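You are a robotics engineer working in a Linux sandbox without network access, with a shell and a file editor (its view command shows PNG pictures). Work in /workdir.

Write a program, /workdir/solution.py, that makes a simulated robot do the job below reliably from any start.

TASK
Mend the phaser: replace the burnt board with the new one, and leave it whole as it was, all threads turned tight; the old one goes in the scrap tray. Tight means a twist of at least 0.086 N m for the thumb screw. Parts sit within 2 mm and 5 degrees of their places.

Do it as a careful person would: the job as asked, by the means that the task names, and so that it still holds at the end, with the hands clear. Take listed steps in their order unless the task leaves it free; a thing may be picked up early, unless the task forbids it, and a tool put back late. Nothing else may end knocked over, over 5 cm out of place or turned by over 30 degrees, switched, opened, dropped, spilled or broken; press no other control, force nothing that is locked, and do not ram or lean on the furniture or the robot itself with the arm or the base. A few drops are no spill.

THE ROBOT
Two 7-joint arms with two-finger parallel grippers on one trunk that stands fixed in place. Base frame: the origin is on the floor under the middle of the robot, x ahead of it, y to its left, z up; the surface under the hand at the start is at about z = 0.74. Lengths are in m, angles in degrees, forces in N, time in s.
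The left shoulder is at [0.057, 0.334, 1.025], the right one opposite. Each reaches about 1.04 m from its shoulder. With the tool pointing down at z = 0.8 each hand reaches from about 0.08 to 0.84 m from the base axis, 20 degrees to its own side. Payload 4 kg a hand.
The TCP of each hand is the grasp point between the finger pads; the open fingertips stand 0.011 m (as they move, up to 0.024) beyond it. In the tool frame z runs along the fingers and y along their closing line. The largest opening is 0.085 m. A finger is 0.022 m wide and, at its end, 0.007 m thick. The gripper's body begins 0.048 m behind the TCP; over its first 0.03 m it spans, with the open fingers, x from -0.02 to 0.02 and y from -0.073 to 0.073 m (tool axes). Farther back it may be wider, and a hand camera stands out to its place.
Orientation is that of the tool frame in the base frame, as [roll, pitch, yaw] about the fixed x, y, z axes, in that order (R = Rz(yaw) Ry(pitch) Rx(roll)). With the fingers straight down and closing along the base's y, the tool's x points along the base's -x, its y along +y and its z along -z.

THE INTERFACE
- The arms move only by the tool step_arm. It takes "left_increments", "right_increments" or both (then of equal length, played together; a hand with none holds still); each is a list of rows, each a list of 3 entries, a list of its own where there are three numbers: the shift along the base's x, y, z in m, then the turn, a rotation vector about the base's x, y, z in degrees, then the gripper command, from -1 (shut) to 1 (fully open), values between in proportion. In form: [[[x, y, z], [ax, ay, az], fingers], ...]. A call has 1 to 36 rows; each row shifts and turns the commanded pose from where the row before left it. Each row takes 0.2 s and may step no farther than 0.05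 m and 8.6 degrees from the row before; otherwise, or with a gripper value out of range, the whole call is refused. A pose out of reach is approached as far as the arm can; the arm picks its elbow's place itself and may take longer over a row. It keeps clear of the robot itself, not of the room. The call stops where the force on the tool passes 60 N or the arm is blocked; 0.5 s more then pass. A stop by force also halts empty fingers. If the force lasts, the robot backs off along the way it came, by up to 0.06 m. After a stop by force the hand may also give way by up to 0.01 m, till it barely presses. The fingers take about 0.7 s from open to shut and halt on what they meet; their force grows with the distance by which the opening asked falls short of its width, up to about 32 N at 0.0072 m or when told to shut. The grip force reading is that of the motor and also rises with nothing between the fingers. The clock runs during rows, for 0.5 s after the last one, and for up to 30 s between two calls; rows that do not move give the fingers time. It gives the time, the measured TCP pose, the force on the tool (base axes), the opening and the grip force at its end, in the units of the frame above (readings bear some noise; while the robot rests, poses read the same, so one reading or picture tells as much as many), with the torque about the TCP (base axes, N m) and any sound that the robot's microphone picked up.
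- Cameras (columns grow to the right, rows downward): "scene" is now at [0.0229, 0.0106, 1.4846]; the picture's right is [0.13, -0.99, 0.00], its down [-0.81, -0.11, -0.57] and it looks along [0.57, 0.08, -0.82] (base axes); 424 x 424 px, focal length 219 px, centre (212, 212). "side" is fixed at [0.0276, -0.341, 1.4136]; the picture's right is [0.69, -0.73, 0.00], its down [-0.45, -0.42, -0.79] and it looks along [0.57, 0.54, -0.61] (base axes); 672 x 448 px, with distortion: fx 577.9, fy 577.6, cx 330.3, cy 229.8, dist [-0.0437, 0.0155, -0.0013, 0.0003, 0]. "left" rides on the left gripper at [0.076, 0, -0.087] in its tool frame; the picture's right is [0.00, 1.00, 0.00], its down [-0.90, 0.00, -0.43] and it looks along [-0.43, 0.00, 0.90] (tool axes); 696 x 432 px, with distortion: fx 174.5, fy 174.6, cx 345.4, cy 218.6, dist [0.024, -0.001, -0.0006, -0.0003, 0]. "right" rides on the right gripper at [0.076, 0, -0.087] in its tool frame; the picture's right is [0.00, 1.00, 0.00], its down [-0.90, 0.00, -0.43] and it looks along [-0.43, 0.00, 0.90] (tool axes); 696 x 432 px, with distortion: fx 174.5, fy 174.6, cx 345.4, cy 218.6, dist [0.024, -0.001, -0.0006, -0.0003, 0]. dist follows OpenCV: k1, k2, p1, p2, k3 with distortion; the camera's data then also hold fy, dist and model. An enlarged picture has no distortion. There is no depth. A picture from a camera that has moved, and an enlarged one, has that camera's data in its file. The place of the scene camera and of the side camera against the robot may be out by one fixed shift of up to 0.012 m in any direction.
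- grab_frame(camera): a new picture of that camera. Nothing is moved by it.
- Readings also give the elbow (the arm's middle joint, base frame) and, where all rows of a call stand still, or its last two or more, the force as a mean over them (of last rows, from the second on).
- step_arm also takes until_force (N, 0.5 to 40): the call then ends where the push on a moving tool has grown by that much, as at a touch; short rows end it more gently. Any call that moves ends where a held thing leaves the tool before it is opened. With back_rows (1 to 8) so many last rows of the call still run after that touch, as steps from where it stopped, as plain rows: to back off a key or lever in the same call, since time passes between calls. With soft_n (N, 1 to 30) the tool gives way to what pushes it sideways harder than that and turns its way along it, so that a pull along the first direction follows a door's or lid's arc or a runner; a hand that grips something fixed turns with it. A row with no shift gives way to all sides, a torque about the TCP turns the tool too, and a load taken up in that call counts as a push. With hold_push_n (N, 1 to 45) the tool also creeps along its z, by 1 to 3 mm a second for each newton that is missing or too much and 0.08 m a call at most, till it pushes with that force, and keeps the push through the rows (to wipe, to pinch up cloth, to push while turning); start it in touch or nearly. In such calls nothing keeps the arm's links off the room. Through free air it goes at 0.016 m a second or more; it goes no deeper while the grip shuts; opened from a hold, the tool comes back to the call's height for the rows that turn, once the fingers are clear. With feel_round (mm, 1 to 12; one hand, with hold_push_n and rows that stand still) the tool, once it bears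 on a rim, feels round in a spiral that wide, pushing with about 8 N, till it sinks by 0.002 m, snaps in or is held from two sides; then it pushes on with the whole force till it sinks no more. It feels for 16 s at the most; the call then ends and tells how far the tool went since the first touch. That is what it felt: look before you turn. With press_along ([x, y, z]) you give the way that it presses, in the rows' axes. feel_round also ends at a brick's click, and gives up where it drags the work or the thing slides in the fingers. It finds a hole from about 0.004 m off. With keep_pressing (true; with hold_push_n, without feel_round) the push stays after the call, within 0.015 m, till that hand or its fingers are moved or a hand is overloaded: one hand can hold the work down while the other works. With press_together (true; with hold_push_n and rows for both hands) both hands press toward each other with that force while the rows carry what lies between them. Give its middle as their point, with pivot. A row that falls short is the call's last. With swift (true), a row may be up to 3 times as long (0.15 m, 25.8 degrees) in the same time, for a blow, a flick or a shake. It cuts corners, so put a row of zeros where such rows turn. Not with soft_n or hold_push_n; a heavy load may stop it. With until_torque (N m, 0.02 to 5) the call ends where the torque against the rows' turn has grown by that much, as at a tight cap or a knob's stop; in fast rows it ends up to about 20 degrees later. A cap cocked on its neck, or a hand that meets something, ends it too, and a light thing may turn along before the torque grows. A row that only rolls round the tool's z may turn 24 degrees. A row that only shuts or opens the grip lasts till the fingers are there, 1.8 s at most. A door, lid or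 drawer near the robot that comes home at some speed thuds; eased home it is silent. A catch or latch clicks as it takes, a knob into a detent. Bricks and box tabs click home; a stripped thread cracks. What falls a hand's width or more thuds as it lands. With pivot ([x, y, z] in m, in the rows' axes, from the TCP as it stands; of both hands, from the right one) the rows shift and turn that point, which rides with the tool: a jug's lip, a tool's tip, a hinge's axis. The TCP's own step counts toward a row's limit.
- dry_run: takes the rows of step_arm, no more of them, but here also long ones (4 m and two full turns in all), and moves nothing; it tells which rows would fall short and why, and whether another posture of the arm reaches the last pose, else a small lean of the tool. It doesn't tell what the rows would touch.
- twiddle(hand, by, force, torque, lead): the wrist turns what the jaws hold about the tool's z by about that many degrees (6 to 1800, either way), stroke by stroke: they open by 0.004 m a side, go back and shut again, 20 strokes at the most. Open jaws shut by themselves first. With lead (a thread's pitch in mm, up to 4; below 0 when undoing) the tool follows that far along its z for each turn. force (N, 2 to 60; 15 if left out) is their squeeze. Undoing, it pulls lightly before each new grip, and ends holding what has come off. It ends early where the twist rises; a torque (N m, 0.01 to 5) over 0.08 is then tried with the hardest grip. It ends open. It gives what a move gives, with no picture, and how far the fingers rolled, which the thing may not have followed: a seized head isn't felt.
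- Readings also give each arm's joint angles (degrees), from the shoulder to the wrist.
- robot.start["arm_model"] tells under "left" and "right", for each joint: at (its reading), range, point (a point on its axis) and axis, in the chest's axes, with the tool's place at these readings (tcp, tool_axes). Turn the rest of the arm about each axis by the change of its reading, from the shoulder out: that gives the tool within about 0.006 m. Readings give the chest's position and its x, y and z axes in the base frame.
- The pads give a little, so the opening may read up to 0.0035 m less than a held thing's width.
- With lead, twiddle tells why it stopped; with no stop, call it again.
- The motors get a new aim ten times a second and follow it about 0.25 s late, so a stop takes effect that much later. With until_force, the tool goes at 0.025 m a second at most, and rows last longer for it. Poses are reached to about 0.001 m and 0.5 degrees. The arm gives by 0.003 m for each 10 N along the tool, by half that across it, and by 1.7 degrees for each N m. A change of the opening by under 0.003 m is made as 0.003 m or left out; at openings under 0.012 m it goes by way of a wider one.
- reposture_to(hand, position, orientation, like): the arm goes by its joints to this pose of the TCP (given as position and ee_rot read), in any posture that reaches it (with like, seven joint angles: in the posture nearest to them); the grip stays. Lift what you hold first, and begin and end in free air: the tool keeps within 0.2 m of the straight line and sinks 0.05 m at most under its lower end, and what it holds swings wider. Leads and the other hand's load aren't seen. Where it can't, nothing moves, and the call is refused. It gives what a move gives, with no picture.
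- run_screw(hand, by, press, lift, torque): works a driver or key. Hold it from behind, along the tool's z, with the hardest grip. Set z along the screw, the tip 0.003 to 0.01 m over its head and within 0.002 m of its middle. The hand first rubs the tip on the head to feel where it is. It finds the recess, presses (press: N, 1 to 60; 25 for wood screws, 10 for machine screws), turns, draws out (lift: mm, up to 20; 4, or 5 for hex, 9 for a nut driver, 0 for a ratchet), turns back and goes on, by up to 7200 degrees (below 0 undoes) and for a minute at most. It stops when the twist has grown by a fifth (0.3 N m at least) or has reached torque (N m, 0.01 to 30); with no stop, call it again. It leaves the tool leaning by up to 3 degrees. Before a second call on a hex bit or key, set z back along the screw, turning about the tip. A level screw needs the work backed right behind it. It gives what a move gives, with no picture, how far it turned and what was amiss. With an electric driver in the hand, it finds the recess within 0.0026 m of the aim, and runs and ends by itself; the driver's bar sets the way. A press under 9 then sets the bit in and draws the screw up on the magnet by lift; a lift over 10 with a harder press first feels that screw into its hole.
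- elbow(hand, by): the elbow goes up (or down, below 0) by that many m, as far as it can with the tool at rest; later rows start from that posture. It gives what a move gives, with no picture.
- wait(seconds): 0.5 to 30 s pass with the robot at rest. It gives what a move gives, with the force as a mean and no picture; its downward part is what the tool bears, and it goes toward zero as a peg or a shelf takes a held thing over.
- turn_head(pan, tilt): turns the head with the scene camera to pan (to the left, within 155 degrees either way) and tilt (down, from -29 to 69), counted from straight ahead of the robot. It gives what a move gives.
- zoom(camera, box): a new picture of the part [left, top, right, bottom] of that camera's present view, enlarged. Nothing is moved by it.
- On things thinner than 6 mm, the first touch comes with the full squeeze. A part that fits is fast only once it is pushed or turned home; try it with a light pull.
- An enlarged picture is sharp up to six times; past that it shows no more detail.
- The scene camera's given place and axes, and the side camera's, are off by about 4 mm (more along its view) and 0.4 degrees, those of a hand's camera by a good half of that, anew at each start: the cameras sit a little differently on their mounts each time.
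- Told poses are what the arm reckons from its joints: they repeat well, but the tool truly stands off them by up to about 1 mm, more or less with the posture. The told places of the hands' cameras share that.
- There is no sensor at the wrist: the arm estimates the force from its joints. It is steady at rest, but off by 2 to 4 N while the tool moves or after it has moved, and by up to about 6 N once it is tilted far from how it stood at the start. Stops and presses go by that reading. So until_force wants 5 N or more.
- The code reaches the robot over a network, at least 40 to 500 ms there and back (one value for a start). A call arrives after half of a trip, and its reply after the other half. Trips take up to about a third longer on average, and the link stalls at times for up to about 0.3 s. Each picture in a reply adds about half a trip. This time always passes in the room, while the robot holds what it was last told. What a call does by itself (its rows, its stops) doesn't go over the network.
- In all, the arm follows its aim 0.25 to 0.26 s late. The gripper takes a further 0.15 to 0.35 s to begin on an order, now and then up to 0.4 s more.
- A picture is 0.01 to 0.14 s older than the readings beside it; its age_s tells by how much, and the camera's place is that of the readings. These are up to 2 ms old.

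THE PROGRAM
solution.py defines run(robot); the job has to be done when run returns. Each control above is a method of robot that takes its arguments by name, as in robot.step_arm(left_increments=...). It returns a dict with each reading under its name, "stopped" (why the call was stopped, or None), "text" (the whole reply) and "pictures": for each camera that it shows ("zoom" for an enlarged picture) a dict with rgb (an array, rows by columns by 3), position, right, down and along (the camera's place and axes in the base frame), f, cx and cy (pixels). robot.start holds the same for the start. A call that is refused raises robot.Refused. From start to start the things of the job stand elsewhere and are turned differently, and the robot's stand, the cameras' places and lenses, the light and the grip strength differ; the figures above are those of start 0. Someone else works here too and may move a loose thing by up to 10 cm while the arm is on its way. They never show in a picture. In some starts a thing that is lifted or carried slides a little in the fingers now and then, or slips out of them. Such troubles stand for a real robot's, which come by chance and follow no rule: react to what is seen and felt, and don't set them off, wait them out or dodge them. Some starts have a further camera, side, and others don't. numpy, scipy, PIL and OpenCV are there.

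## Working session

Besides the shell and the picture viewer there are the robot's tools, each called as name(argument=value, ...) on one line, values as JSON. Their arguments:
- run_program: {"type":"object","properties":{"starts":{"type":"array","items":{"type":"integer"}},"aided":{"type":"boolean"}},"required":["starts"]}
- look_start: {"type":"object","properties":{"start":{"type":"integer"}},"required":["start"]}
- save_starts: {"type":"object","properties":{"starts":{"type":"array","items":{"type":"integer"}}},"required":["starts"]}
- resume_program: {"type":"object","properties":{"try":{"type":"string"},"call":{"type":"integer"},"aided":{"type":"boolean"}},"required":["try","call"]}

Start 0 reads:
clock: 0.0
left_position: [0.4699, 0.2726, 1.035]
left_ee_rot: [180.0, 0.0, 180.0]
left_wrist_force: [0.0, 0.0, 0.0]
left_moment: [0.0, 0.0, 0.0]
left_width: 0.0853
left_grasp_force: 0.0
left_joint angles: [-37.8, 33.8, -76.1, 89.0, 32.9, 83.2, 139.9]
left_elbow: [0.234, 0.478, 1.3781]
right_position: [0.5208, -0.1541, 1.0252]
right_ee_rot: [-180.0, 0.0, -179.9]
right_wrist_force: [0.0, 0.0, 0.0]
right_moment: [0.0, 0.0, 0.0]
right_width: 0.0853
right_grasp_force: 0.0
right_joint angles: [-0.8, 30.8, -37.1, 75.2, 18.3, 79.8, 144.5]
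right_elbow: [0.2719, -0.3401, 1.388]
chest position: [0.0, -0.0002, 1.0249]
chest axes: [[1.0, 0.0004, 0.0], [-0.0004, 1.0, 0.0], [0.0, 0.0, 1.0]]
head pan, tilt: [7.6, 55.0]
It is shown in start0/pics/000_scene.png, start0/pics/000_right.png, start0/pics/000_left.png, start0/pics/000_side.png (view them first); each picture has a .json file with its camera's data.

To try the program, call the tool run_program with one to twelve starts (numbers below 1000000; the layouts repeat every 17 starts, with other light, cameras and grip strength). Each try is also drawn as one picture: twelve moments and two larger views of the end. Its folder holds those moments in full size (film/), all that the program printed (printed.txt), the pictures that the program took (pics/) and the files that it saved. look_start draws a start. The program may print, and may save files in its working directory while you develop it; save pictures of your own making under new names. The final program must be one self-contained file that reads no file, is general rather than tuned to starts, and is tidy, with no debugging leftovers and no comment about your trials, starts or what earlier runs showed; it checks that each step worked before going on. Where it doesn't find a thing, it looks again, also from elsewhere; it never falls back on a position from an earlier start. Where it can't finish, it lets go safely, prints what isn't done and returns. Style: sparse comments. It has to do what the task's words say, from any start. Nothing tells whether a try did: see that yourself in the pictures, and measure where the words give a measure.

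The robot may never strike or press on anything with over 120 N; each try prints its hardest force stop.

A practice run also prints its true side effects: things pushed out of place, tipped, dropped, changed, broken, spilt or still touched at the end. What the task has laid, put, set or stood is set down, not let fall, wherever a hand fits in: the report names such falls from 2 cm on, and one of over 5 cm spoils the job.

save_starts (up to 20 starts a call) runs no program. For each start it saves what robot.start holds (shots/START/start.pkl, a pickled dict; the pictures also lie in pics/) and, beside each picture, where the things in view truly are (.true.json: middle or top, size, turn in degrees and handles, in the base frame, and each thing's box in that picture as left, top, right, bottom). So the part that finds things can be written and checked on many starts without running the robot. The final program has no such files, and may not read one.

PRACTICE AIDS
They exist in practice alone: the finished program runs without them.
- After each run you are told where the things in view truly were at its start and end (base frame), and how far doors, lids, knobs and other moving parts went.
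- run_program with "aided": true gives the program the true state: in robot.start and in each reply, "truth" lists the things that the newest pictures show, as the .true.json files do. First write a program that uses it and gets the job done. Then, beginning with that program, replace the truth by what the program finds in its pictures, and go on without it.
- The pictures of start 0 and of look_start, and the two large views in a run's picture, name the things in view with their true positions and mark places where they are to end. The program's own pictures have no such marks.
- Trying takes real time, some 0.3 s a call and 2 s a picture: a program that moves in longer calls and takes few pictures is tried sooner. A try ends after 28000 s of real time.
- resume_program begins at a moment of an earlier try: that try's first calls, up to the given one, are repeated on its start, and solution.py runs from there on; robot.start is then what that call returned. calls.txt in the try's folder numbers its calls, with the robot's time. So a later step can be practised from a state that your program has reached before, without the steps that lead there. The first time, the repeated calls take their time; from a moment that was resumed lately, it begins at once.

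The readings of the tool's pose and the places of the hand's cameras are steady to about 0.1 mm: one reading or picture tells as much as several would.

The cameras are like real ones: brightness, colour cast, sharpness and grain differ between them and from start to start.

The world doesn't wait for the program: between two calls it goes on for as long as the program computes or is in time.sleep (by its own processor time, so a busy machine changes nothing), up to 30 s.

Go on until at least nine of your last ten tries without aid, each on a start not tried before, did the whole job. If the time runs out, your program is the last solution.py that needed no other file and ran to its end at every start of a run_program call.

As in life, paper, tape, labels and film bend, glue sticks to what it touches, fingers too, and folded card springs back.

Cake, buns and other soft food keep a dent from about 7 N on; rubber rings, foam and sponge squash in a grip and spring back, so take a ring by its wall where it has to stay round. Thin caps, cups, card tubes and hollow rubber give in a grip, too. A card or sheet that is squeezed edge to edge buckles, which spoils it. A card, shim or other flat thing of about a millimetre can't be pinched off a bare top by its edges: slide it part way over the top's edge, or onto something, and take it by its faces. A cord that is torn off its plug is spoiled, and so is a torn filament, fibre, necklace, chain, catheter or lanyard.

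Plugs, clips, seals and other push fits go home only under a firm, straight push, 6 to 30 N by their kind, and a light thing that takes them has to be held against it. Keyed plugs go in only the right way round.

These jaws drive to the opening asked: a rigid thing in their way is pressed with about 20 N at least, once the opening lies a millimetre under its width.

```bash
cd /workdir; ls -laR . | head -50; cat start0/pics/*.json; nproc; free -g; python3 -V; python3 -c "import cv2, scipy, numpy; print(cv2.__version__, scipy.__version__, numpy.__version__)"
```

```text
.:
total 16
drwxr-xr-x  4 agent agent 4096 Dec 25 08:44 .
drwxr-xr-x 22 root  root  4096 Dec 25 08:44 ..
drwxr-xr-x  2 agent agent 4096 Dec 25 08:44 pics
drwxr-xr-x  3 agent agent 4096 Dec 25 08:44 start0

./pics:
total 8
drwxr-xr-x 2 agent agent 4096 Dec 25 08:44 .
drwxr-xr-x 4 agent agent 4096 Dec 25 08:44 ..

./start0:
total 12
drwxr-xr-x 3 agent agent 4096 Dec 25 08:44 .
drwxr-xr-x 4 agent agent 4096 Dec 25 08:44 ..
drwxr-xr-x 2 agent agent 4096 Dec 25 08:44 pics

./start0/pics:
total 1624
drwxr-xr-x 2 agent agent   4096 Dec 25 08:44 .
drwxr-xr-x 3 agent agent   4096 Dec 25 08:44 ..
-rw-r--r-- 1 agent agent    275 Jan  1  1970 000_left.json
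-rw-r--r-- 1 agent agent 477090 Jan  1  1970 000_left.png
-rw-r--r-- 1 agent agent    276 Jan  1  1970 000_right.json
-rw-r--r-- 1 agent agent 398618 Jan  1  1970 000_right.png
-rw-r--r-- 1 agent agent    195 Jan  1  1970 000_scene.json
-rw-r--r-- 1 agent agent 275630 Jan  1  1970 000_scene.png
-rw-r--r-- 1 agent agent    276 Jan  1  1970 000_side.json
-rw-r--r-- 1 agent agent 475616 Jan  1  1970 000_side.png
{"position": [0.3947, 0.2713, 1.1222], "right": [-0.0012, 1.0, -0.0014], "down": [0.9021, 0.0017, 0.4317], "along": [0.4317, -0.0008, -0.9021], "f": 174.5, "cx": 345.4, "cy": 218.6, "fy": 174.6, "dist": [0.024, -0.001, -0.0006, -0.0003, 0], "model": "radial", "age_s": 0.022}{"position": [0.4453, -0.1541, 1.1123], "right": [-0.0016, 1.0, -0.0016], "down": [0.9019, 0.0021, 0.4319], "along": [0.4319, -0.0008, -0.9019], "f": 174.5, "cx": 345.4, "cy": 218.6, "fy": 174.6, "dist": [0.024, -0.001, -0.0006, -0.0003, 0], "model": "radial", "age_s": 0.038}{"position": [0.0229, 0.0106, 1.4846], "right": [0.1326, -0.9912, 0.0], "down": [-0.8123, -0.1086, -0.573], "along": [0.568, 0.076, -0.8195], "f": 218.9, "cx": 212.0, "cy": 212.0, "age_s": 0.037}{"position": [0.0276, -0.341, 1.4136], "right": [0.6872, -0.7265, 0.0], "down": [-0.4451, -0.421, -0.7904], "along": [0.5742, 0.5431, -0.6126], "f": 577.9, "cx": 330.3, "cy": 229.8, "fy": 577.6, "dist": [-0.0437, 0.0155, -0.0013, 0.0003, 0], "model": "radial", "age_s": 0.039}2
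               total        used        free      shared  buff/cache   available
Mem:               3           0           3           0           0           3
Swap:              0           0           0
Python 3.13.15
4.12.0 1.16.1 2.3.5
```

View /workdir/start0/pics/000_scene.png

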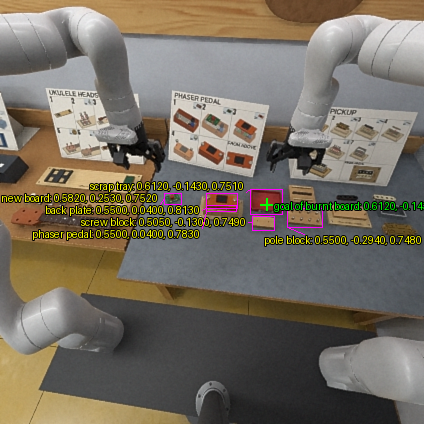

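View /workdir/start0/pics/000_right.png

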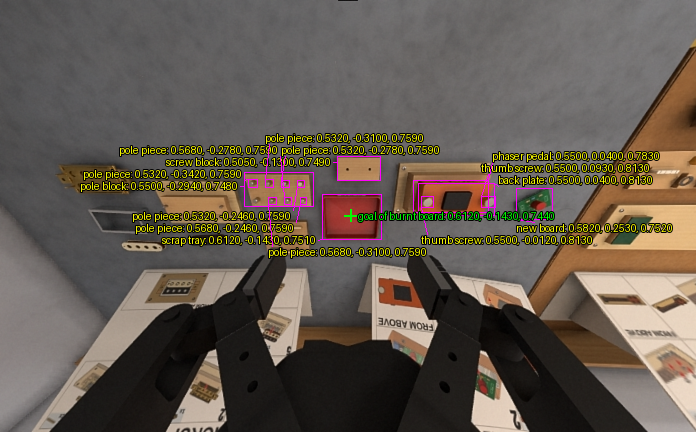

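View /workdir/start0/pics/000_left.png

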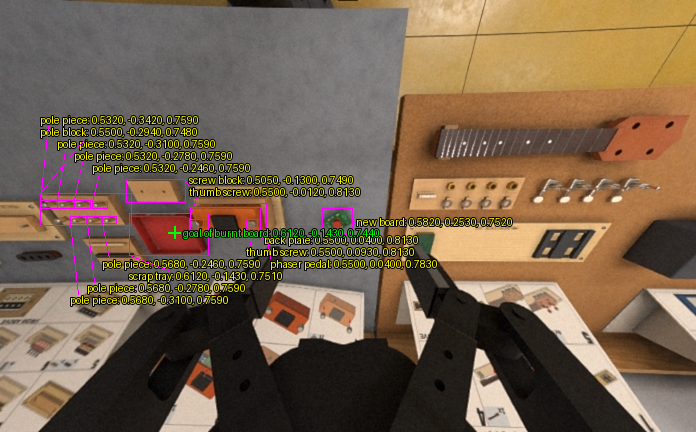

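View /workdir/start0/pics/000_side.png

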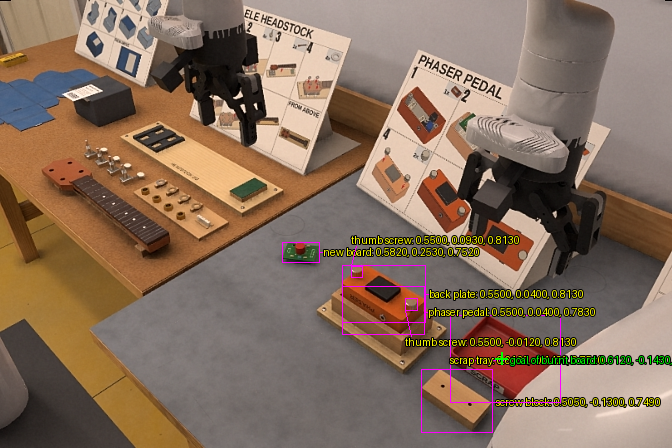

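save_starts(starts=[0,1,2,3,4,5,6,7,8,9,10,11,12,13,14,15,16])

```text
shots/0: start.pkl, pics/000_scene.true.json, pics/000_right.true.json, pics/000_left.true.json, pics/000_side.true.json
shots/1: start.pkl, pics/000_scene.true.json, pics/000_right.true.json, pics/000_left.true.json, pics/000_side.true.json
shots/2: start.pkl, pics/000_scene.true.json, pics/000_right.true.json, pics/000_left.true.json, pics/000_side.true.json
shots/3: start.pkl, pics/000_scene.true.json, pics/000_right.true.json, pics/000_left.true.json, pics/000_side.true.json
shots/4: start.pkl, pics/000_scene.true.json, pics/000_right.true.json, pics/000_left.true.json, pics/000_side.true.json
shots/5: start.pkl, pics/000_scene.true.json, pics/000_right.true.json, pics/000_left.true.json, pics/000_side.true.json
shots/6: start.pkl, pics/000_scene.true.json, pics/000_right.true.json, pics/000_left.true.json, pics/000_side.true.json
shots/7: start.pkl, pics/000_scene.true.json, pics/000_right.true.json, pics/000_left.true.json, pics/000_side.true.json
shots/8: start.pkl, pics/000_scene.true.json, pics/000_right.true.json, pics/000_left.true.json, pics/000_side.true.json
shots/9: start.pkl, pics/000_scene.true.json, pics/000_right.true.json, pics/000_left.true.json, pics/000_side.true.json
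shots/10: start.pkl, pics/000_scene.true.json, pics/000_right.true.json, pics/000_left.true.json, pics/000_side.true.json
shots/11: start.pkl, pics/000_scene.true.json, pics/000_right.true.json, pics/000_left.true.json, pics/000_side.true.json
shots/12: start.pkl, pics/000_scene.true.json, pics/000_right.true.json, pics/000_left.true.json, pics/000_side.true.json
shots/13: start.pkl, pics/000_scene.true.json, pics/000_right.true.json, pics/000_left.true.json, pics/000_side.true.json
shots/14: start.pkl, pics/000_scene.true.json, pics/000_right.true.json, pics/000_left.true.json, pics/000_side.true.json
shots/15: start.pkl, pics/000_scene.true.json, pics/000_right.true.json, pics/000_left.true.json, pics/000_side.true.json
shots/16: start.pkl, pics/000_scene.true.json, pics/000_right.true.json, pics/000_left.true.json, pics/000_side.true.json
```

```bash
cd /workdir; ls shots/0 shots/0/pics; cat shots/0/pics/000_right.true.json; echo; cat shots/0/pics/000_scene.true.json; python3 -c "
import pickle
d=pickle.load(open('shots/0/start.pkl','rb'))
for k,v in d.items():
    if k=='pictures':
        for c,p in v.items(): print(c,{a:(b.shape if hasattr(b,'shape') else b) for a,b in p.items()})
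    else: print(k,v)
"
```

```text
shots/0:
pics
start.pkl

shots/0/pics:
000_left.json
000_left.png
000_left.true.json
000_right.json
000_right.png
000_right.true.json
000_scene.json
000_scene.png
000_scene.true.json
000_side.json
000_side.png
000_side.true.json
{"time_s": 0.0, "things": [{"name": "back plate", "centre": [0.55, 0.04, 0.813], "size": [0.118, 0.058, 0.016], "yaw": -90.0, "tilt": 0, "foot_top_z": [0.805, 0.821], "box": [418, 183, 494, 215]}, {"name": "new board", "centre": [0.582, 0.253, 0.752], "size": [0.058, 0.044, 0.024], "yaw": 123.0, "tilt": 0, "foot_top_z": [0.74, 0.764], "box": [516, 188, 552, 219]}, {"name": "thumb screw", "centre": [0.55, 0.093, 0.813], "size": [0.017, 0.017, 0.023], "yaw": -90.0, "tilt": 0, "foot_top_z": [0.802, 0.825], "box": [481, 196, 495, 207]}, {"name": "thumb screw", "centre": [0.55, -0.012, 0.813], "size": [0.017, 0.017, 0.023], "yaw": -90.0, "tilt": 0, "foot_top_z": [0.802, 0.825], "box": [421, 196, 433, 207]}, {"name": "scrap", "top": [0.612, -0.143, 0.744], "size": [0.119, 0.099], "yaw": -90.0}, {"name": "screw block", "centre": [0.505, -0.13, 0.749], "size": [0.084, 0.044, 0.018], "yaw": -90.0, "tilt": 0, "foot_top_z": [0.74, 0.758], "box": [337, 156, 380, 180]}, {"name": "pole piece", "centre": [0.532, -0.246, 0.759], "size": [0.01, 0.01, 0.023], "yaw": -90.0, "tilt": 0, "foot_top_z": [0.748, 0.771], "box": [297, 180, 304, 187]}, {"name": "pole piece", "centre": [0.568, -0.246, 0.759], "size": [0.01, 0.01, 0.023], "yaw": -90.0, "tilt": 0, "foot_top_z": [0.748, 0.771], "box": [300, 197, 306, 204]}, {"name": "pole piece", "centre": [0.532, -0.278, 0.759], "size": [0.01, 0.01, 0.023], "yaw": -90.0, "tilt": 0, "foot_top_z": [0.748, 0.771], "box": [281, 180, 289, 187]}, {"name": "scrap tray", "centre": [0.612, -0.143, 0.751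], "size": [0.125, 0.105, 0.022], "yaw": -90.0, "tilt": 0, "foot_top_z": [0.74, 0.762], "box": [322, 194, 381, 239]}, {"name": "pole piece", "centre": [0.568, -0.278, 0.759], "size": [0.01, 0.01, 0.023], "yaw": -90.0, "tilt": 0, "foot_top_z": [0.748, 0.771], "box": [284, 197, 291, 204]}, {"name": "pole piece", "centre": [0.532, -0.31, 0.759], "size": [0.01, 0.01, 0.023], "yaw": -90.0, "tilt": 0, "foot_top_z": [0.748, 0.771], "box": [265, 179, 273, 187]}, {"name": "phaser pedal", "centre": [0.55, 0.04, 0.783], "size": [0.118, 0.058, 0.049], "yaw": -90.0, "tilt": 0, "foot_top_z": [0.759, 0.808], "box": [413, 180, 488, 212]}, {"name": "pole piece", "centre": [0.568, -0.31, 0.759], "size": [0.01, 0.01, 0.023], "yaw": -90.0, "tilt": 0, "foot_top_z": [0.748, 0.771], "box": [268, 197, 276, 204]}, {"name": "pole block", "centre": [0.55, -0.294, 0.748], "size": [0.128, 0.068, 0.016], "yaw": -90.0, "tilt": 0, "foot_top_z": [0.74, 0.756], "box": [244, 172, 313, 206]}, {"name": "pole piece", "centre": [0.532, -0.342, 0.759], "size": [0.01, 0.01, 0.023], "yaw": -90.0, "tilt": 0, "foot_top_z": [0.748, 0.771], "box": [248, 179, 257, 187]}]}
{"time_s": 0.0, "things": [{"name": "back plate", "centre": [0.55, 0.04, 0.813], "size": [0.118, 0.058, 0.016], "yaw": -90.0, "tilt": 0, "foot_top_z": [0.805, 0.821], "box": [206, 193, 237, 208]}, {"name": "new board", "centre": [0.582, 0.253, 0.752], "size": [0.058, 0.044, 0.024], "yaw": 123.0, "tilt": 0, "foot_top_z": [0.74, 0.764], "box": [164, 193, 181, 204]}, {"name": "thumb screw", "centre": [0.55, 0.093, 0.813], "size": [0.017, 0.017, 0.023], "yaw": -90.0, "tilt": 0, "foot_top_z": [0.802, 0.825]}, {"name": "thumb screw", "centre": [0.55, -0.012, 0.813], "size": [0.017, 0.017, 0.023], "yaw": -90.0, "tilt": 0, "foot_top_z": [0.802, 0.825]}, {"name":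 "scrap", "top": [0.612, -0.143, 0.744], "size": [0.119, 0.099], "yaw": -90.0}, {"name": "screw block", "centre": [0.505, -0.13, 0.749], "size": [0.084, 0.044, 0.018], "yaw": -90.0, "tilt": 0, "foot_top_z": [0.74, 0.758], "box": [252, 216, 274, 230]}, {"name": "pole piece", "centre": [0.532, -0.246, 0.759], "size": [0.01, 0.01, 0.023], "yaw": -90.0, "tilt": 0, "foot_top_z": [0.748, 0.771]}, {"name": "pole piece", "centre": [0.568, -0.246, 0.759], "size": [0.01, 0.01, 0.023], "yaw": -90.0, "tilt": 0, "foot_top_z": [0.748, 0.771]}, {"name": "pole piece", "centre": [0.532, -0.278, 0.759], "size": [0.01, 0.01, 0.023], "yaw": -90.0, "tilt": 0, "foot_top_z": [0.748, 0.771]}, {"name": "scrap tray", "centre": [0.612, -0.143, 0.751], "size": [0.125, 0.105, 0.022], "yaw": -90.0, "tilt": 0, "foot_top_z": [0.74, 0.762], "box": [250, 189, 282, 214]}, {"name": "pole piece", "centre": [0.568, -0.278, 0.759], "size": [0.01, 0.01, 0.023], "yaw": -90.0, "tilt": 0, "foot_top_z": [0.748, 0.771]}, {"name": "pole piece", "centre": [0.532, -0.31, 0.759], "size": [0.01, 0.01, 0.023], "yaw": -90.0, "tilt": 0, "foot_top_z": [0.748, 0.771]}, {"name": "phaser pedal", "centre": [0.55, 0.04, 0.783], "size": [0.118, 0.058, 0.049], "yaw": -90.0, "tilt": 0, "foot_top_z": [0.759, 0.808], "box": [206, 205, 236, 211]}, {"name": "pole piece", "centre": [0.568, -0.31, 0.759], "size": [0.01, 0.01, 0.023], "yaw": -90.0, "tilt": 0, "foot_top_z": [0.748, 0.771]}, {"name": "pole block", "centre": [0.55, -0.294, 0.748], "size": [0.128, 0.068, 0.016], "yaw": -90.0, "tilt": 0, "foot_top_z": [0.74, 0.756], "box": [287, 208, 322, 227]}, {"name": "pole piece", "centre": [0.532, -0.342, 0.759], "size": [0.01, 0.01, 0.023], "yaw": -90.0, "tilt": 0, "foot_top_z": [0.748, 0.771]}]}stopped None
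text clock: 0.0
left_position: [0.4699, 0.2726, 1.035]
left_ee_rot: [180.0, 0.0, 180.0]
left_wrist_force: [0.0, 0.0, 0.0]
left_moment: [0.0, 0.0, 0.0]
left_width: 0.0853
left_grasp_force: 0.0
left_joint angles: [-37.8, 33.8, -76.1, 89.0, 32.9, 83.2, 139.9]
left_elbow: [0.234, 0.478, 1.3781]
right_position: [0.5208, -0.1541, 1.0252]
right_ee_rot: [-180.0, 0.0, -179.9]
right_wrist_force: [0.0, 0.0, 0.0]
right_moment: [0.0, 0.0, 0.0]
right_width: 0.0853
right_grasp_force: 0.0
right_joint angles: [-0.8, 30.8, -37.1, 75.2, 18.3, 79.8, 144.5]
right_elbow: [0.2719, -0.3401, 1.388]
chest position: [0.0, -0.0002, 1.0249]
chest axes: [[1.0, 0.0004, 0.0], [-0.0004, 1.0, 0.0], [0.0, 0.0, 1.0]]
head pan, tilt: [7.6, 55.0]
clock 0.0
left_position [0.4699, 0.2726, 1.035]
left_ee_rot [180.0, 0.0, 180.0]
left_wrist_force [0.0, 0.0, 0.0]
left_moment [0.0, 0.0, 0.0]
left_width 0.0853
left_grasp_force 0.0
left_joint angles [-37.8, 33.8, -76.1, 89.0, 32.9, 83.2, 139.9]
left_elbow [0.234, 0.478, 1.3781]
right_position [0.5208, -0.1541, 1.0252]
right_ee_rot [-180.0, 0.0, -179.9]
right_wrist_force [0.0, 0.0, 0.0]
right_moment [0.0, 0.0, 0.0]
right_width 0.0853
right_grasp_force 0.0
right_joint angles [-0.8, 30.8, -37.1, 75.2, 18.3, 79.8, 144.5]
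right_elbow [0.2719, -0.3401, 1.388]
chest position [0.0, -0.0002, 1.0249]
chest axes [[1.0, 0.0004, 0.0], [-0.0004, 1.0, 0.0], [0.0, 0.0, 1.0]]
head pan, tilt [7.6, 55.0]
scene {'position': (3,), 'right': (3,), 'down': (3,), 'along': (3,), 'f': 218.9, 'cx': 212.0, 'cy': 212.0, 'age_s': 0.037, 'rgb': (424, 424, 3)}
right {'position': (3,), 'right': (3,), 'down': (3,), 'along': (3,), 'f': 174.5, 'cx': 345.4, 'cy': 218.6, 'fy': 174.6, 'dist': (5,), 'model': 'radial', 'age_s': 0.038, 'rgb': (432, 696, 3)}
left {'position': (3,), 'right': (3,), 'down': (3,), 'along': (3,), 'f': 174.5, 'cx': 345.4, 'cy': 218.6, 'fy': 174.6, 'dist': (5,), 'model': 'radial', 'age_s': 0.022, 'rgb': (432, 696, 3)}
side {'position': (3,), 'right': (3,), 'down': (3,), 'along': (3,), 'f': 577.9, 'cx': 330.3, 'cy': 229.8, 'fy': 577.6, 'dist': (5,), 'model': 'radial', 'age_s': 0.039, 'rgb': (448, 672, 3)}
arm_model {'left': {'at': [-37.75, 33.76, -76.12, 88.95, 32.92, 83.22, 139.91], 'range': [[-175.0, 175.0], [-126.0, 126.0], [-175.0, 175.0], [2.0, 145.0], [-175.0, 175.0], [-117.0, 117.0], [-175.0, 175.0]], 'point': [[0.06, 0.33, -0.1284], [0.0567, 0.3342, 0.0], [0.1453, 0.4109, 0.1749], [0.2346, 0.4781, 0.3532], [0.3898, 0.3405, 0.3321], [0.4702, 0.2727, 0.3196], [0.4701, 0.2726, 0.1521]], 'axis': [[0.0, 0.0, -1.0], [-0.6122, 0.7907, 0.0], [0.4394, 0.3403, 0.8313], [0.4912, 0.6838, -0.5395], [0.76, -0.6391, -0.1181], [0.6436, 0.7653, 0.0001], [0.0001, 0.0001, -1.0]], 'slides': [False, False, False, False, False, False, False], 'tcp': [0.4701, 0.2726, 0.0101], 'tool_axes': [[-1.0, -0.0005, -0.0001], [-0.0005, 1.0, 0.0001], [0.0001, 0.0001, -1.0]]}, 'right': {'at': [-0.8, 30.84, -37.11, 75.2, 18.31, 79.84, 144.49], 'range': [[-175.0, 175.0], [-126.0, 126.0], [-175.0, 175.0], [2.0, 145.0], [-175.0, 175.0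], [-117.0, 117.0], [-175.0, 175.0]], 'point': [[0.06, -0.33, -0.1284], [0.0599, -0.3354, 0.0], [0.1677, -0.3432, 0.1806], [0.2723, -0.3396, 0.3632], [0.436, -0.2152, 0.3285], [0.5208, -0.1544, 0.3099], [0.5207, -0.1543, 0.1424]], 'axis': [[0.0, 0.0, 1.0], [0.0139, 0.9999, 0.0], [-0.5126, 0.0071, -0.8586], [-0.5069, 0.8046, 0.3093], [-0.8009, -0.5723, 0.176], [-0.5814, 0.8136, 0.0], [-0.0003, -0.0003, 1.0]], 'slides': [False, False, False, False, False, False, False], 'tcp': [0.5208, -0.1542, 0.0004], 'tool_axes': [[-1.0, -0.0007, -0.0003], [-0.0007, 1.0, 0.0003], [0.0003, 0.0003, -1.0]]}}
```

```bash
cd /workdir; cat > lst.py <<'E'
import json,glob,pickle,sys
for s in map(int,sys.argv[1:]):
    d=pickle.load(open(f'shots/{s}/start.pkl','rb'))
    print('==',s,list(d['pictures']),d['left_position'],d['right_position'],d['left_ee_rot'],d['right_ee_rot'],d['head pan, tilt'],d['chest position'])
    seen={}
    for f in glob.glob(f'shots/{s}/pics/*.true.json'):
        for t in json.load(open(f))['things']:
            if 'pole' in t['name']: continue
            seen[(t['name'],tuple(t.get('centre',t.get('top'))))]=t
    for k,t in sorted(seen.items()):
        print('   ',k,t['size'],t.get('yaw'),t.get('foot_top_z'),{a:b for a,b in t.items() if a not in('name','centre','top','size','yaw','foot_top_z','box','tilt')})
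E
python3 lst.py $(seq 0 16)
```

```text
== 0 ['scene', 'right', 'left', 'side'] [0.4699, 0.2726, 1.035] [0.5208, -0.1541, 1.0252] [180.0, 0.0, 180.0] [-180.0, 0.0, -179.9] [7.6, 55.0] [0.0, -0.0002, 1.0249]
    ('back plate', (0.55, 0.04, 0.813)) [0.118, 0.058, 0.016] -90.0 [0.805, 0.821] {}
    ('new board', (0.582, 0.253, 0.752)) [0.058, 0.044, 0.024] 123.0 [0.74, 0.764] {}
    ('phaser pedal', (0.55, 0.04, 0.783)) [0.118, 0.058, 0.049] -90.0 [0.759, 0.808] {}
    ('scrap', (0.612, -0.143, 0.744)) [0.119, 0.099] -90.0 None {}
    ('scrap tray', (0.612, -0.143, 0.751)) [0.125, 0.105, 0.022] -90.0 [0.74, 0.762] {}
    ('screw block', (0.505, -0.13, 0.749)) [0.084, 0.044, 0.018] -90.0 [0.74, 0.758] {}
    ('thumb screw', (0.55, -0.012, 0.813)) [0.017, 0.017, 0.023] -90.0 [0.802, 0.825] {}
    ('thumb screw', (0.55, 0.093, 0.813)) [0.017, 0.017, 0.023] -90.0 [0.802, 0.825] {}
== 1 ['scene', 'right', 'left', 'side'] [0.4391, 0.1358, 1.0485] [0.4602, -0.2896, 1.0785] [-180.0, 0.0, -180.0] [179.9, 0.0, 179.9] [-11.0, 49.2] [-0.0001, -0.0, 1.0247]
    ('back plate', (0.65, -0.06, 0.813)) [0.118, 0.058, 0.016] -90.0 [0.805, 0.821] {}
    ('bone top nut', (0.615, 0.351, 0.753)) [0.006, 0.036, 0.011] 0.0 [0.748, 0.759] {}
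    ('new board', (0.7, 0.105, 0.752)) [0.058, 0.044, 0.024] -19.0 [0.74, 0.764] {}
    ('phaser pedal', (0.65, -0.06, 0.783)) [0.118, 0.058, 0.049] -90.0 [0.759, 0.808] {}
    ('scrap', (0.712, -0.243, 0.744)) [0.119, 0.099] -90.0 None {}
    ('screw block', (0.605, -0.23, 0.749)) [0.084, 0.044, 0.018] -90.0 [0.74, 0.758] {}
    ('thumb screw', (0.65, -0.112, 0.813)) [0.017, 0.017, 0.023] -90.0 [0.802, 0.825] {}
    ('thumb screw', (0.65, -0.007, 0.813)) [0.017, 0.017, 0.023] -90.0 [0.802, 0.825] {}
== 2 ['scene', 'right', 'left', 'side'] [0.4358, 0.1463, 1.1195] [0.471, -0.2708, 1.0182] [180.0, 0.0, -179.9] [180.0, 0.0, -180.0] [-13.4, 58.6] [0.0, -0.0001, 1.0248]
    ('back plate', (0.55, -0.06, 0.813)) [0.118, 0.058, 0.016] -90.0 [0.805, 0.821] {}
    ('new board', (0.309, 0.004, 0.752)) [0.058, 0.044, 0.024] -45.0 [0.74, 0.764] {}
    ('phaser pedal', (0.55, -0.06, 0.783)) [0.118, 0.058, 0.049] -90.0 [0.759, 0.808] {}
    ('scrap', (0.612, -0.243, 0.744)) [0.119, 0.099] -90.0 None {}
    ('scrap tray', (0.612, -0.243, 0.751)) [0.125, 0.105, 0.022] -90.0 [0.74, 0.762] {}
    ('screw block', (0.505, -0.23, 0.749)) [0.084, 0.044, 0.018] -90.0 [0.74, 0.758] {}
    ('thumb screw', (0.55, -0.112, 0.813)) [0.017, 0.017, 0.023] -90.0 [0.802, 0.825] {}
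    ('thumb screw', (0.55, -0.007, 0.813)) [0.017, 0.017, 0.023] -90.0 [0.802, 0.825] {}
== 3 ['scene', 'right', 'left', 'side'] [0.4244, 0.1764, 1.1065] [0.4277, -0.1691, 1.0627] [-180.0, 0.0, 180.0] [180.0, 0.0, -180.0] [9.9, 61.0] [-0.0001, -0.0001, 1.0246]
    ('back plate', (0.6, -0.01, 0.813)) [0.118, 0.058, 0.016] -90.0 [0.805, 0.821] {}
    ('new board', (0.663, 0.225, 0.752)) [0.058, 0.044, 0.024] -143.0 [0.74, 0.764] {}
    ('phaser pedal', (0.6, -0.01, 0.783)) [0.118, 0.058, 0.049] -90.0 [0.759, 0.808] {}
    ('scrap', (0.662, -0.193, 0.744)) [0.119, 0.099] -90.0 None {}
    ('scrap tray', (0.662, -0.193, 0.751)) [0.125, 0.105, 0.022] -90.0 [0.74, 0.762] {}
    ('screw block', (0.555, -0.18, 0.749)) [0.084, 0.044, 0.018] -90.0 [0.74, 0.758] {}
    ('thumb screw', (0.6, -0.062, 0.813)) [0.017, 0.017, 0.023] -90.0 [0.802, 0.825] {}
    ('thumb screw', (0.6, 0.043, 0.813)) [0.017, 0.017, 0.023] -90.0 [0.802, 0.825] {}
== 4 ['scene', 'right', 'left', 'side'] [0.4449, 0.1167, 1.0794] [0.468, -0.278, 1.0362] [-180.0, 0.0, 180.0] [180.0, 0.1, -179.9] [-10.2, 43.0] [-0.0001, 0.0001, 1.0248]
    ('back plate', (0.7, -0.06, 0.813)) [0.118, 0.058, 0.016] -90.0 [0.805, 0.821] {}
    ('new board', (0.589, 0.098, 0.752)) [0.058, 0.044, 0.024] 140.0 [0.74, 0.764] {}
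    ('phaser pedal', (0.7, -0.06, 0.783)) [0.118, 0.058, 0.049] -90.0 [0.759, 0.808] {}
    ('scrap', (0.762, -0.243, 0.744)) [0.119, 0.099] -90.0 None {}
    ('screw block', (0.655, -0.23, 0.749)) [0.084, 0.044, 0.018] -90.0 [0.74, 0.758] {}
    ('thumb screw', (0.7, -0.112, 0.813)) [0.017, 0.017, 0.023] -90.0 [0.802, 0.825] {}
    ('thumb screw', (0.7, -0.007, 0.813)) [0.017, 0.017, 0.023] -90.0 [0.802, 0.825] {}
== 5 ['scene', 'right', 'left', 'side'] [0.4298, 0.1647, 1.1221] [0.427, -0.171, 1.0843] [180.0, 0.0, -179.8] [-180.0, 0.1, -179.9] [5.1, 51.6] [0.0002, -0.0001, 1.0247]
    ('back plate', (0.55, -0.01, 0.813)) [0.118, 0.058, 0.016] -90.0 [0.805, 0.821] {}
    ('new board', (0.44, 0.178, 0.752)) [0.058, 0.044, 0.024] -11.0 [0.74, 0.764] {}
    ('phaser pedal', (0.55, -0.01, 0.783)) [0.118, 0.058, 0.049] -90.0 [0.759, 0.808] {}
    ('scrap', (0.612, -0.193, 0.744)) [0.119, 0.099] -90.0 None {}
    ('scrap tray', (0.612, -0.193, 0.751)) [0.125, 0.105, 0.022] -90.0 [0.74, 0.762] {}
    ('screw block', (0.505, -0.18, 0.749)) [0.084, 0.044, 0.018] -90.0 [0.74, 0.758] {}
    ('thumb screw', (0.55, -0.062, 0.813)) [0.017, 0.017, 0.023] -90.0 [0.802, 0.825] {}
    ('thumb screw', (0.55, 0.043, 0.813)) [0.017, 0.017, 0.023] -90.0 [0.802, 0.825] {}
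== 6 ['scene', 'right', 'left', 'side'] [0.4802, 0.2551, 1.0717] [0.5034, -0.2041, 1.0413] [-180.0, 0.0, -180.0] [-180.0, 0.0, -180.0] [4.6, 49.0] [0.0, -0.0002, 1.025]
    ('back plate', (0.65, 0.04, 0.813)) [0.118, 0.058, 0.016] -90.0 [0.805, 0.821] {}
    ('new board', (0.488, 0.09, 0.752)) [0.058, 0.044, 0.024] 104.0 [0.74, 0.764] {}
    ('scrap', (0.712, -0.143, 0.744)) [0.119, 0.099] -90.0 None {}
    ('scrap tray', (0.712, -0.143, 0.751)) [0.125, 0.105, 0.022] -90.0 [0.74, 0.762] {}
    ('screw block', (0.605, -0.13, 0.749)) [0.084, 0.044, 0.018] -90.0 [0.74, 0.758] {}
    ('thumb screw', (0.65, -0.013, 0.813)) [0.017, 0.017, 0.023] -90.0 [0.802, 0.825] {}
    ('thumb screw', (0.65, 0.093, 0.813)) [0.017, 0.017, 0.023] -90.0 [0.802, 0.825] {}
== 7 ['scene', 'right', 'left', 'side'] [0.4304, 0.1621, 1.0916] [0.4805, -0.2551, 1.0523] [180.0, 0.0, 180.0] [179.9, 0.1, 180.0] [-16.6, 52.0] [-0.0003, 0.0001, 1.0247]
    ('back plate', (0.55, -0.01, 0.813)) [0.118, 0.058, 0.016] -90.0 [0.805, 0.821] {}
    ('new board', (0.391, 0.035, 0.752)) [0.058, 0.044, 0.024] 162.0 [0.74, 0.764] {}
    ('scrap', (0.612, -0.193, 0.744)) [0.119, 0.099] -90.0 None {}
    ('scrap tray', (0.612, -0.193, 0.751)) [0.125, 0.105, 0.022] -90.0 [0.74, 0.762] {}
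    ('screw block', (0.505, -0.18, 0.749)) [0.084, 0.044, 0.018] -90.0 [0.74, 0.758] {}
    ('thumb screw', (0.55, -0.062, 0.813)) [0.017, 0.017, 0.023] -90.0 [0.802, 0.825] {}
    ('thumb screw', (0.55, 0.043, 0.813)) [0.017, 0.017, 0.023] -90.0 [0.802, 0.825] {}
== 8 ['scene', 'right', 'left', 'side'] [0.3734, 0.0476, 1.0391] [0.4579, -0.2931, 1.0291] [180.0, 0.0, -180.0] [-180.0, 0.0, -180.0] [-15.6, 62.2] [0.0001, -0.0002, 1.0248]
    ('back plate', (0.55, -0.11, 0.813)) [0.118, 0.058, 0.016] -90.0 [0.805, 0.821] {}
    ('new board', (0.425, -0.056, 0.752)) [0.058, 0.044, 0.024] 94.0 [0.74, 0.764] {}
    ('phaser pedal', (0.55, -0.11, 0.783)) [0.118, 0.058, 0.049] -90.0 [0.759, 0.808] {}
    ('scrap', (0.612, -0.293, 0.744)) [0.119, 0.099] -90.0 None {}
    ('scrap tray', (0.612, -0.293, 0.751)) [0.125, 0.105, 0.022] -90.0 [0.74, 0.762] {}
    ('screw block', (0.505, -0.28, 0.749)) [0.084, 0.044, 0.018] -90.0 [0.74, 0.758] {}
    ('thumb screw', (0.55, -0.162, 0.813)) [0.017, 0.017, 0.023] -90.0 [0.802, 0.825] {}
    ('thumb screw', (0.55, -0.057, 0.813)) [0.017, 0.017, 0.023] -90.0 [0.802, 0.825] {}
== 9 ['scene', 'right', 'left', 'side'] [0.4489, 0.1034, 1.0651] [0.4424, -0.3145, 1.059] [180.0, 0.1, -180.0] [-180.0, -0.1, 180.0] [-8.8, 47.8] [-0.0001, 0.0, 1.0247]
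    ('back plate', (0.7, -0.11, 0.813)) [0.118, 0.058, 0.016] -90.0 [0.805, 0.821] {}
    ('bone top nut', (0.665, 0.301, 0.753)) [0.006, 0.036, 0.011] 0.0 [0.748, 0.759] {}
    ('new board', (0.602, 0.044, 0.752)) [0.058, 0.044, 0.024] 147.0 [0.74, 0.764] {}
    ('phaser pedal', (0.7, -0.11, 0.783)) [0.118, 0.058, 0.049] -90.0 [0.759, 0.808] {}
    ('scrap', (0.762, -0.293, 0.744)) [0.119, 0.099] -90.0 None {}
    ('screw block', (0.655, -0.28, 0.749)) [0.084, 0.044, 0.018] -90.0 [0.74, 0.758] {}
    ('thumb screw', (0.7, -0.162, 0.813)) [0.017, 0.017, 0.023] -90.0 [0.802, 0.825] {}
    ('thumb screw', (0.7, -0.057, 0.813)) [0.017, 0.017, 0.023] -90.0 [0.802, 0.825] {}
== 10 ['scene', 'right', 'left', 'side'] [0.4201, 0.1867, 1.072] [0.3991, -0.2288, 1.0995] [-180.0, 0.0, -179.9] [-180.0, 0.1, 180.0] [4.1, 51.6] [0.0002, -0.0, 1.0248]
    ('back plate', (0.7, -0.06, 0.813)) [0.118, 0.058, 0.016] -90.0 [0.805, 0.821] {}
    ('bone top nut', (0.665, 0.351, 0.753)) [0.006, 0.036, 0.011] 0.0 [0.748, 0.759] {}
    ('bush nut', (0.645, 0.399, 0.752)) [0.016, 0.018, 0.009] -39.0 [0.748, 0.757] {}
    ('new board', (0.716, 0.142, 0.752)) [0.058, 0.044, 0.024] -166.0 [0.74, 0.764] {}
    ('scrap', (0.762, -0.243, 0.744)) [0.119, 0.099] -90.0 None {}
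    ('screw block', (0.655, -0.23, 0.749)) [0.084, 0.044, 0.018] -90.0 [0.74, 0.758] {}
    ('thumb screw', (0.7, -0.112, 0.813)) [0.017, 0.017, 0.023] -90.0 [0.802, 0.825] {}
    ('thumb screw', (0.7, -0.007, 0.813)) [0.017, 0.017, 0.023] -90.0 [0.802, 0.825] {}
== 11 ['scene', 'right', 'left', 'side'] [0.519, 0.1619, 1.0243] [0.4086, -0.2114, 1.1018] [180.0, 0.1, -179.9] [-180.0, 0.0, -180.0] [-2.9, 58.1] [-0.0001, 0.0001, 1.0246]
    ('back plate', (0.55, -0.06, 0.813)) [0.118, 0.058, 0.016] -90.0 [0.805, 0.821] {}
    ('bone top nut', (0.515, 0.351, 0.753)) [0.006, 0.036, 0.011] 0.0 [0.748, 0.759] {}
    ('bush nut', (0.495, 0.399, 0.752)) [0.016, 0.018, 0.009] -39.0 [0.748, 0.757] {}
    ('bush nut', (0.495, 0.441, 0.752)) [0.016, 0.018, 0.009] -56.0 [0.748, 0.757] {}
    ('bush washer', (0.533, 0.399, 0.757)) [0.018, 0.018, 0.002] -90.0 [0.756, 0.758] {}
    ('bush washer', (0.533, 0.441, 0.757)) [0.018, 0.018, 0.002] -90.0 [0.756, 0.758] {}
    ('fittings board', (0.515, 0.435, 0.748)) [0.23, 0.072, 0.016] -90.0 [0.74, 0.756] {}
    ('new board', (0.363, 0.048, 0.752)) [0.058, 0.044, 0.024] -108.0 [0.74, 0.764] {}
    ('phaser pedal', (0.55, -0.06, 0.783)) [0.118, 0.058, 0.049] -90.0 [0.759, 0.808] {}
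    ('scrap', (0.612, -0.243, 0.744)) [0.119, 0.099] -90.0 None {}
    ('screw block', (0.505, -0.23, 0.749)) [0.084, 0.044, 0.018] -90.0 [0.74, 0.758] {}
    ('thumb screw', (0.55, -0.112, 0.813)) [0.017, 0.017, 0.023] -90.0 [0.802, 0.825] {}
    ('thumb screw', (0.55, -0.007, 0.813)) [0.017, 0.017, 0.023] -90.0 [0.802, 0.825] {}
== 12 ['scene', 'right', 'left', 'side'] [0.5197, 0.1587, 1.0348] [0.4632, -0.285, 1.0419] [-180.0, 0.0, 180.0] [180.0, 0.0, 179.9] [-7.8, 48.7] [-0.0002, 0.0001, 1.0248]
    ('back plate', (0.6, -0.06, 0.813)) [0.118, 0.058, 0.016] -90.0 [0.805, 0.821] {}
    ('bone top nut', (0.565, 0.351, 0.753)) [0.006, 0.036, 0.011] 0.0 [0.748, 0.759] {}
    ('new board', (0.681, 0.182, 0.752)) [0.058, 0.044, 0.024] 56.0 [0.74, 0.764] {}
    ('phaser pedal', (0.6, -0.06, 0.783)) [0.118, 0.058, 0.049] -90.0 [0.759, 0.808] {}
    ('scrap', (0.662, -0.243, 0.744)) [0.119, 0.099] -90.0 None {}
    ('screw block', (0.555, -0.23, 0.749)) [0.084, 0.044, 0.018] -90.0 [0.74, 0.758] {}
    ('thumb screw', (0.6, -0.112, 0.813)) [0.017, 0.017, 0.023] -90.0 [0.802, 0.825] {}
    ('thumb screw', (0.6, -0.007, 0.813)) [0.017, 0.017, 0.023] -90.0 [0.802, 0.825] {}
== 13 ['scene', 'right', 'left', 'side'] [0.4991, 0.2152, 1.0296] [0.4337, -0.1528, 1.0943] [180.0, 0.0, 180.0] [180.0, -0.1, 180.0] [-8.3, 59.4] [-0.0001, 0.0001, 1.0247]
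    ('back plate', (0.65, 0.09, 0.813)) [0.118, 0.058, 0.016] -90.0 [0.805, 0.821] {}
    ('bone top nut', (0.615, 0.501, 0.753)) [0.006, 0.036, 0.011] 0.0 [0.748, 0.759] {}
    ('new board', (0.506, 0.11, 0.752)) [0.058, 0.044, 0.024] -31.0 [0.74, 0.764] {}
    ('phaser pedal', (0.65, 0.09, 0.783)) [0.118, 0.058, 0.049] -90.0 [0.759, 0.808] {}
    ('scrap', (0.712, -0.093, 0.744)) [0.119, 0.099] -90.0 None {}
    ('screw block', (0.605, -0.08, 0.749)) [0.084, 0.044, 0.018] -90.0 [0.74, 0.758] {}
    ('thumb screw', (0.65, 0.037, 0.813)) [0.017, 0.017, 0.023] -90.0 [0.802, 0.825] {}
    ('thumb screw', (0.65, 0.143, 0.813)) [0.017, 0.017, 0.023] -90.0 [0.802, 0.825] {}
== 14 ['scene', 'right', 'left', 'side'] [0.4202, 0.1858, 1.1175] [0.4308, -0.1603, 1.1183] [180.0, 0.0, 180.0] [-180.0, 0.0, 180.0] [-1.2, 57.2] [0.0001, -0.0, 1.0248]
    ('back plate', (0.6, -0.01, 0.813)) [0.118, 0.058, 0.016] -90.0 [0.805, 0.821] {}
    ('bone top nut', (0.565, 0.401, 0.753)) [0.006, 0.036, 0.011] 0.0 [0.748, 0.759] {}
    ('new board', (0.578, 0.141, 0.752)) [0.058, 0.044, 0.024] 51.0 [0.74, 0.764] {}
    ('phaser pedal', (0.6, -0.01, 0.783)) [0.118, 0.058, 0.049] -90.0 [0.759, 0.808] {}
    ('scrap', (0.662, -0.193, 0.744)) [0.119, 0.099] -90.0 None {}
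    ('scrap tray', (0.662, -0.193, 0.751)) [0.125, 0.105, 0.022] -90.0 [0.74, 0.762] {}
    ('screw block', (0.555, -0.18, 0.749)) [0.084, 0.044, 0.018] -90.0 [0.74, 0.758] {}
    ('thumb screw', (0.6, -0.062, 0.813)) [0.017, 0.017, 0.023] -90.0 [0.802, 0.825] {}
    ('thumb screw', (0.6, 0.043, 0.813)) [0.017, 0.017, 0.023] -90.0 [0.802, 0.825] {}
== 15 ['scene', 'right', 'left', 'side'] [0.4308, 0.1616, 1.0706] [0.5066, -0.1972, 1.0294] [-180.0, 0.0, -179.9] [180.0, 0.1, 180.0] [-3.7, 47.3] [0.0002, -0.0, 1.0248]
    ('back plate', (0.6, -0.01, 0.813)) [0.118, 0.058, 0.016] -90.0 [0.805, 0.821] {}
    ('new board', (0.655, 0.185, 0.752)) [0.058, 0.044, 0.024] -120.0 [0.74, 0.764] {}
    ('phaser pedal', (0.6, -0.01, 0.783)) [0.118, 0.058, 0.049] -90.0 [0.759, 0.808] {}
    ('scrap', (0.662, -0.193, 0.744)) [0.119, 0.099] -90.0 None {}
    ('scrap tray', (0.662, -0.193, 0.751)) [0.125, 0.105, 0.022] -90.0 [0.74, 0.762] {}
    ('screw block', (0.555, -0.18, 0.749)) [0.084, 0.044, 0.018] -90.0 [0.74, 0.758] {}
    ('thumb screw', (0.6, -0.063, 0.813)) [0.017, 0.017, 0.023] -90.0 [0.802, 0.825] {}
    ('thumb screw', (0.6, 0.043, 0.813)) [0.017, 0.017, 0.023] -90.0 [0.802, 0.825] {}
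== 16 ['scene', 'right', 'left', 'side'] [0.4238, 0.1785, 1.1075] [0.4789, -0.2573, 1.087] [180.0, 0.0, -179.9] [-180.0, 0.1, -180.0] [-19.2, 53.7] [-0.0001, 0.0, 1.0248]
    ('back plate', (0.55, -0.01, 0.813)) [0.118, 0.058, 0.016] -90.0 [0.805, 0.821] {}
    ('new board', (0.43, 0.026, 0.752)) [0.058, 0.044, 0.024] 76.0 [0.74, 0.764] {}
    ('scrap', (0.612, -0.193, 0.744)) [0.119, 0.099] -90.0 None {}
    ('scrap tray', (0.612, -0.193, 0.751)) [0.125, 0.105, 0.022] -90.0 [0.74, 0.762] {}
    ('screw block', (0.505, -0.18, 0.749)) [0.084, 0.044, 0.018] -90.0 [0.74, 0.758] {}
    ('thumb screw', (0.55, -0.062, 0.813)) [0.017, 0.017, 0.023] -90.0 [0.802, 0.825] {}
    ('thumb screw', (0.55, 0.043, 0.813)) [0.017, 0.017, 0.023] -90.0 [0.802, 0.825] {}
```

```bash
cd /workdir; cat > mont.py <<'E'
import pickle,numpy as np,cv2,sys
cam=sys.argv[1]; ss=list(map(int,sys.argv[3:])); cols=int(sys.argv[2])
ims=[pickle.load(open(f'shots/{s}/start.pkl','rb'))['pictures'][cam]['rgb'] for s in ss]
while len(ims)%cols: ims.append(np.zeros_like(ims[0]))
m=np.vstack([np.hstack(ims[i:i+cols]) for i in range(0,len(ims),cols)])
cv2.imwrite('m.png',m[:,:,::-1])
E
python3 mont.py scene 4 0 1 2 3 4 5 6 7 8 9 10 11
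cat > solution.py <<'E'
import numpy as np
def run(robot):
    r=robot.zoom(camera='scene',box=[160,80,280,200])
    print(r['text']); print({k:v for k,v in r['pictures']['zoom'].items() if k!='rgb'}, r['pictures']['zoom']['rgb'].shape)
    r=robot.zoom(camera='scene',box=[190,170,290,240])
    print({k:v for k,v in r['pictures']['zoom'].items() if k!='rgb'}, r['pictures']['zoom']['rgb'].shape)
    r=robot.zoom(camera='side',box=[270,220,450,380])
    print({k:v for k,v in r['pictures']['zoom'].items() if k!='rgb'}, r['pictures']['zoom']['rgb'].shape)
    r=robot.zoom(camera='right',box=[390,140,560,240])
    print({k:v for k,v in r['pictures']['zoom'].items() if k!='rgb'}, r['pictures']['zoom']['rgb'].shape)
    r=robot.zoom(camera='left',box=[310,190,370,250])
    print({k:v for k,v in r['pictures']['zoom'].items() if k!='rgb'}, r['pictures']['zoom']['rgb'].shape)
    r=robot.step_arm(right_increments=[[[-0.03,-0.03,0.0],[0,0,0],1]]*5)
    print(r['text']); print(list(r['pictures']))
    r=robot.zoom(camera='side',box=[340,40,620,300])
    r=robot.grab_frame(camera='right')
    print(r['text']); print(r.keys())
E
```

```text
(no output)
```

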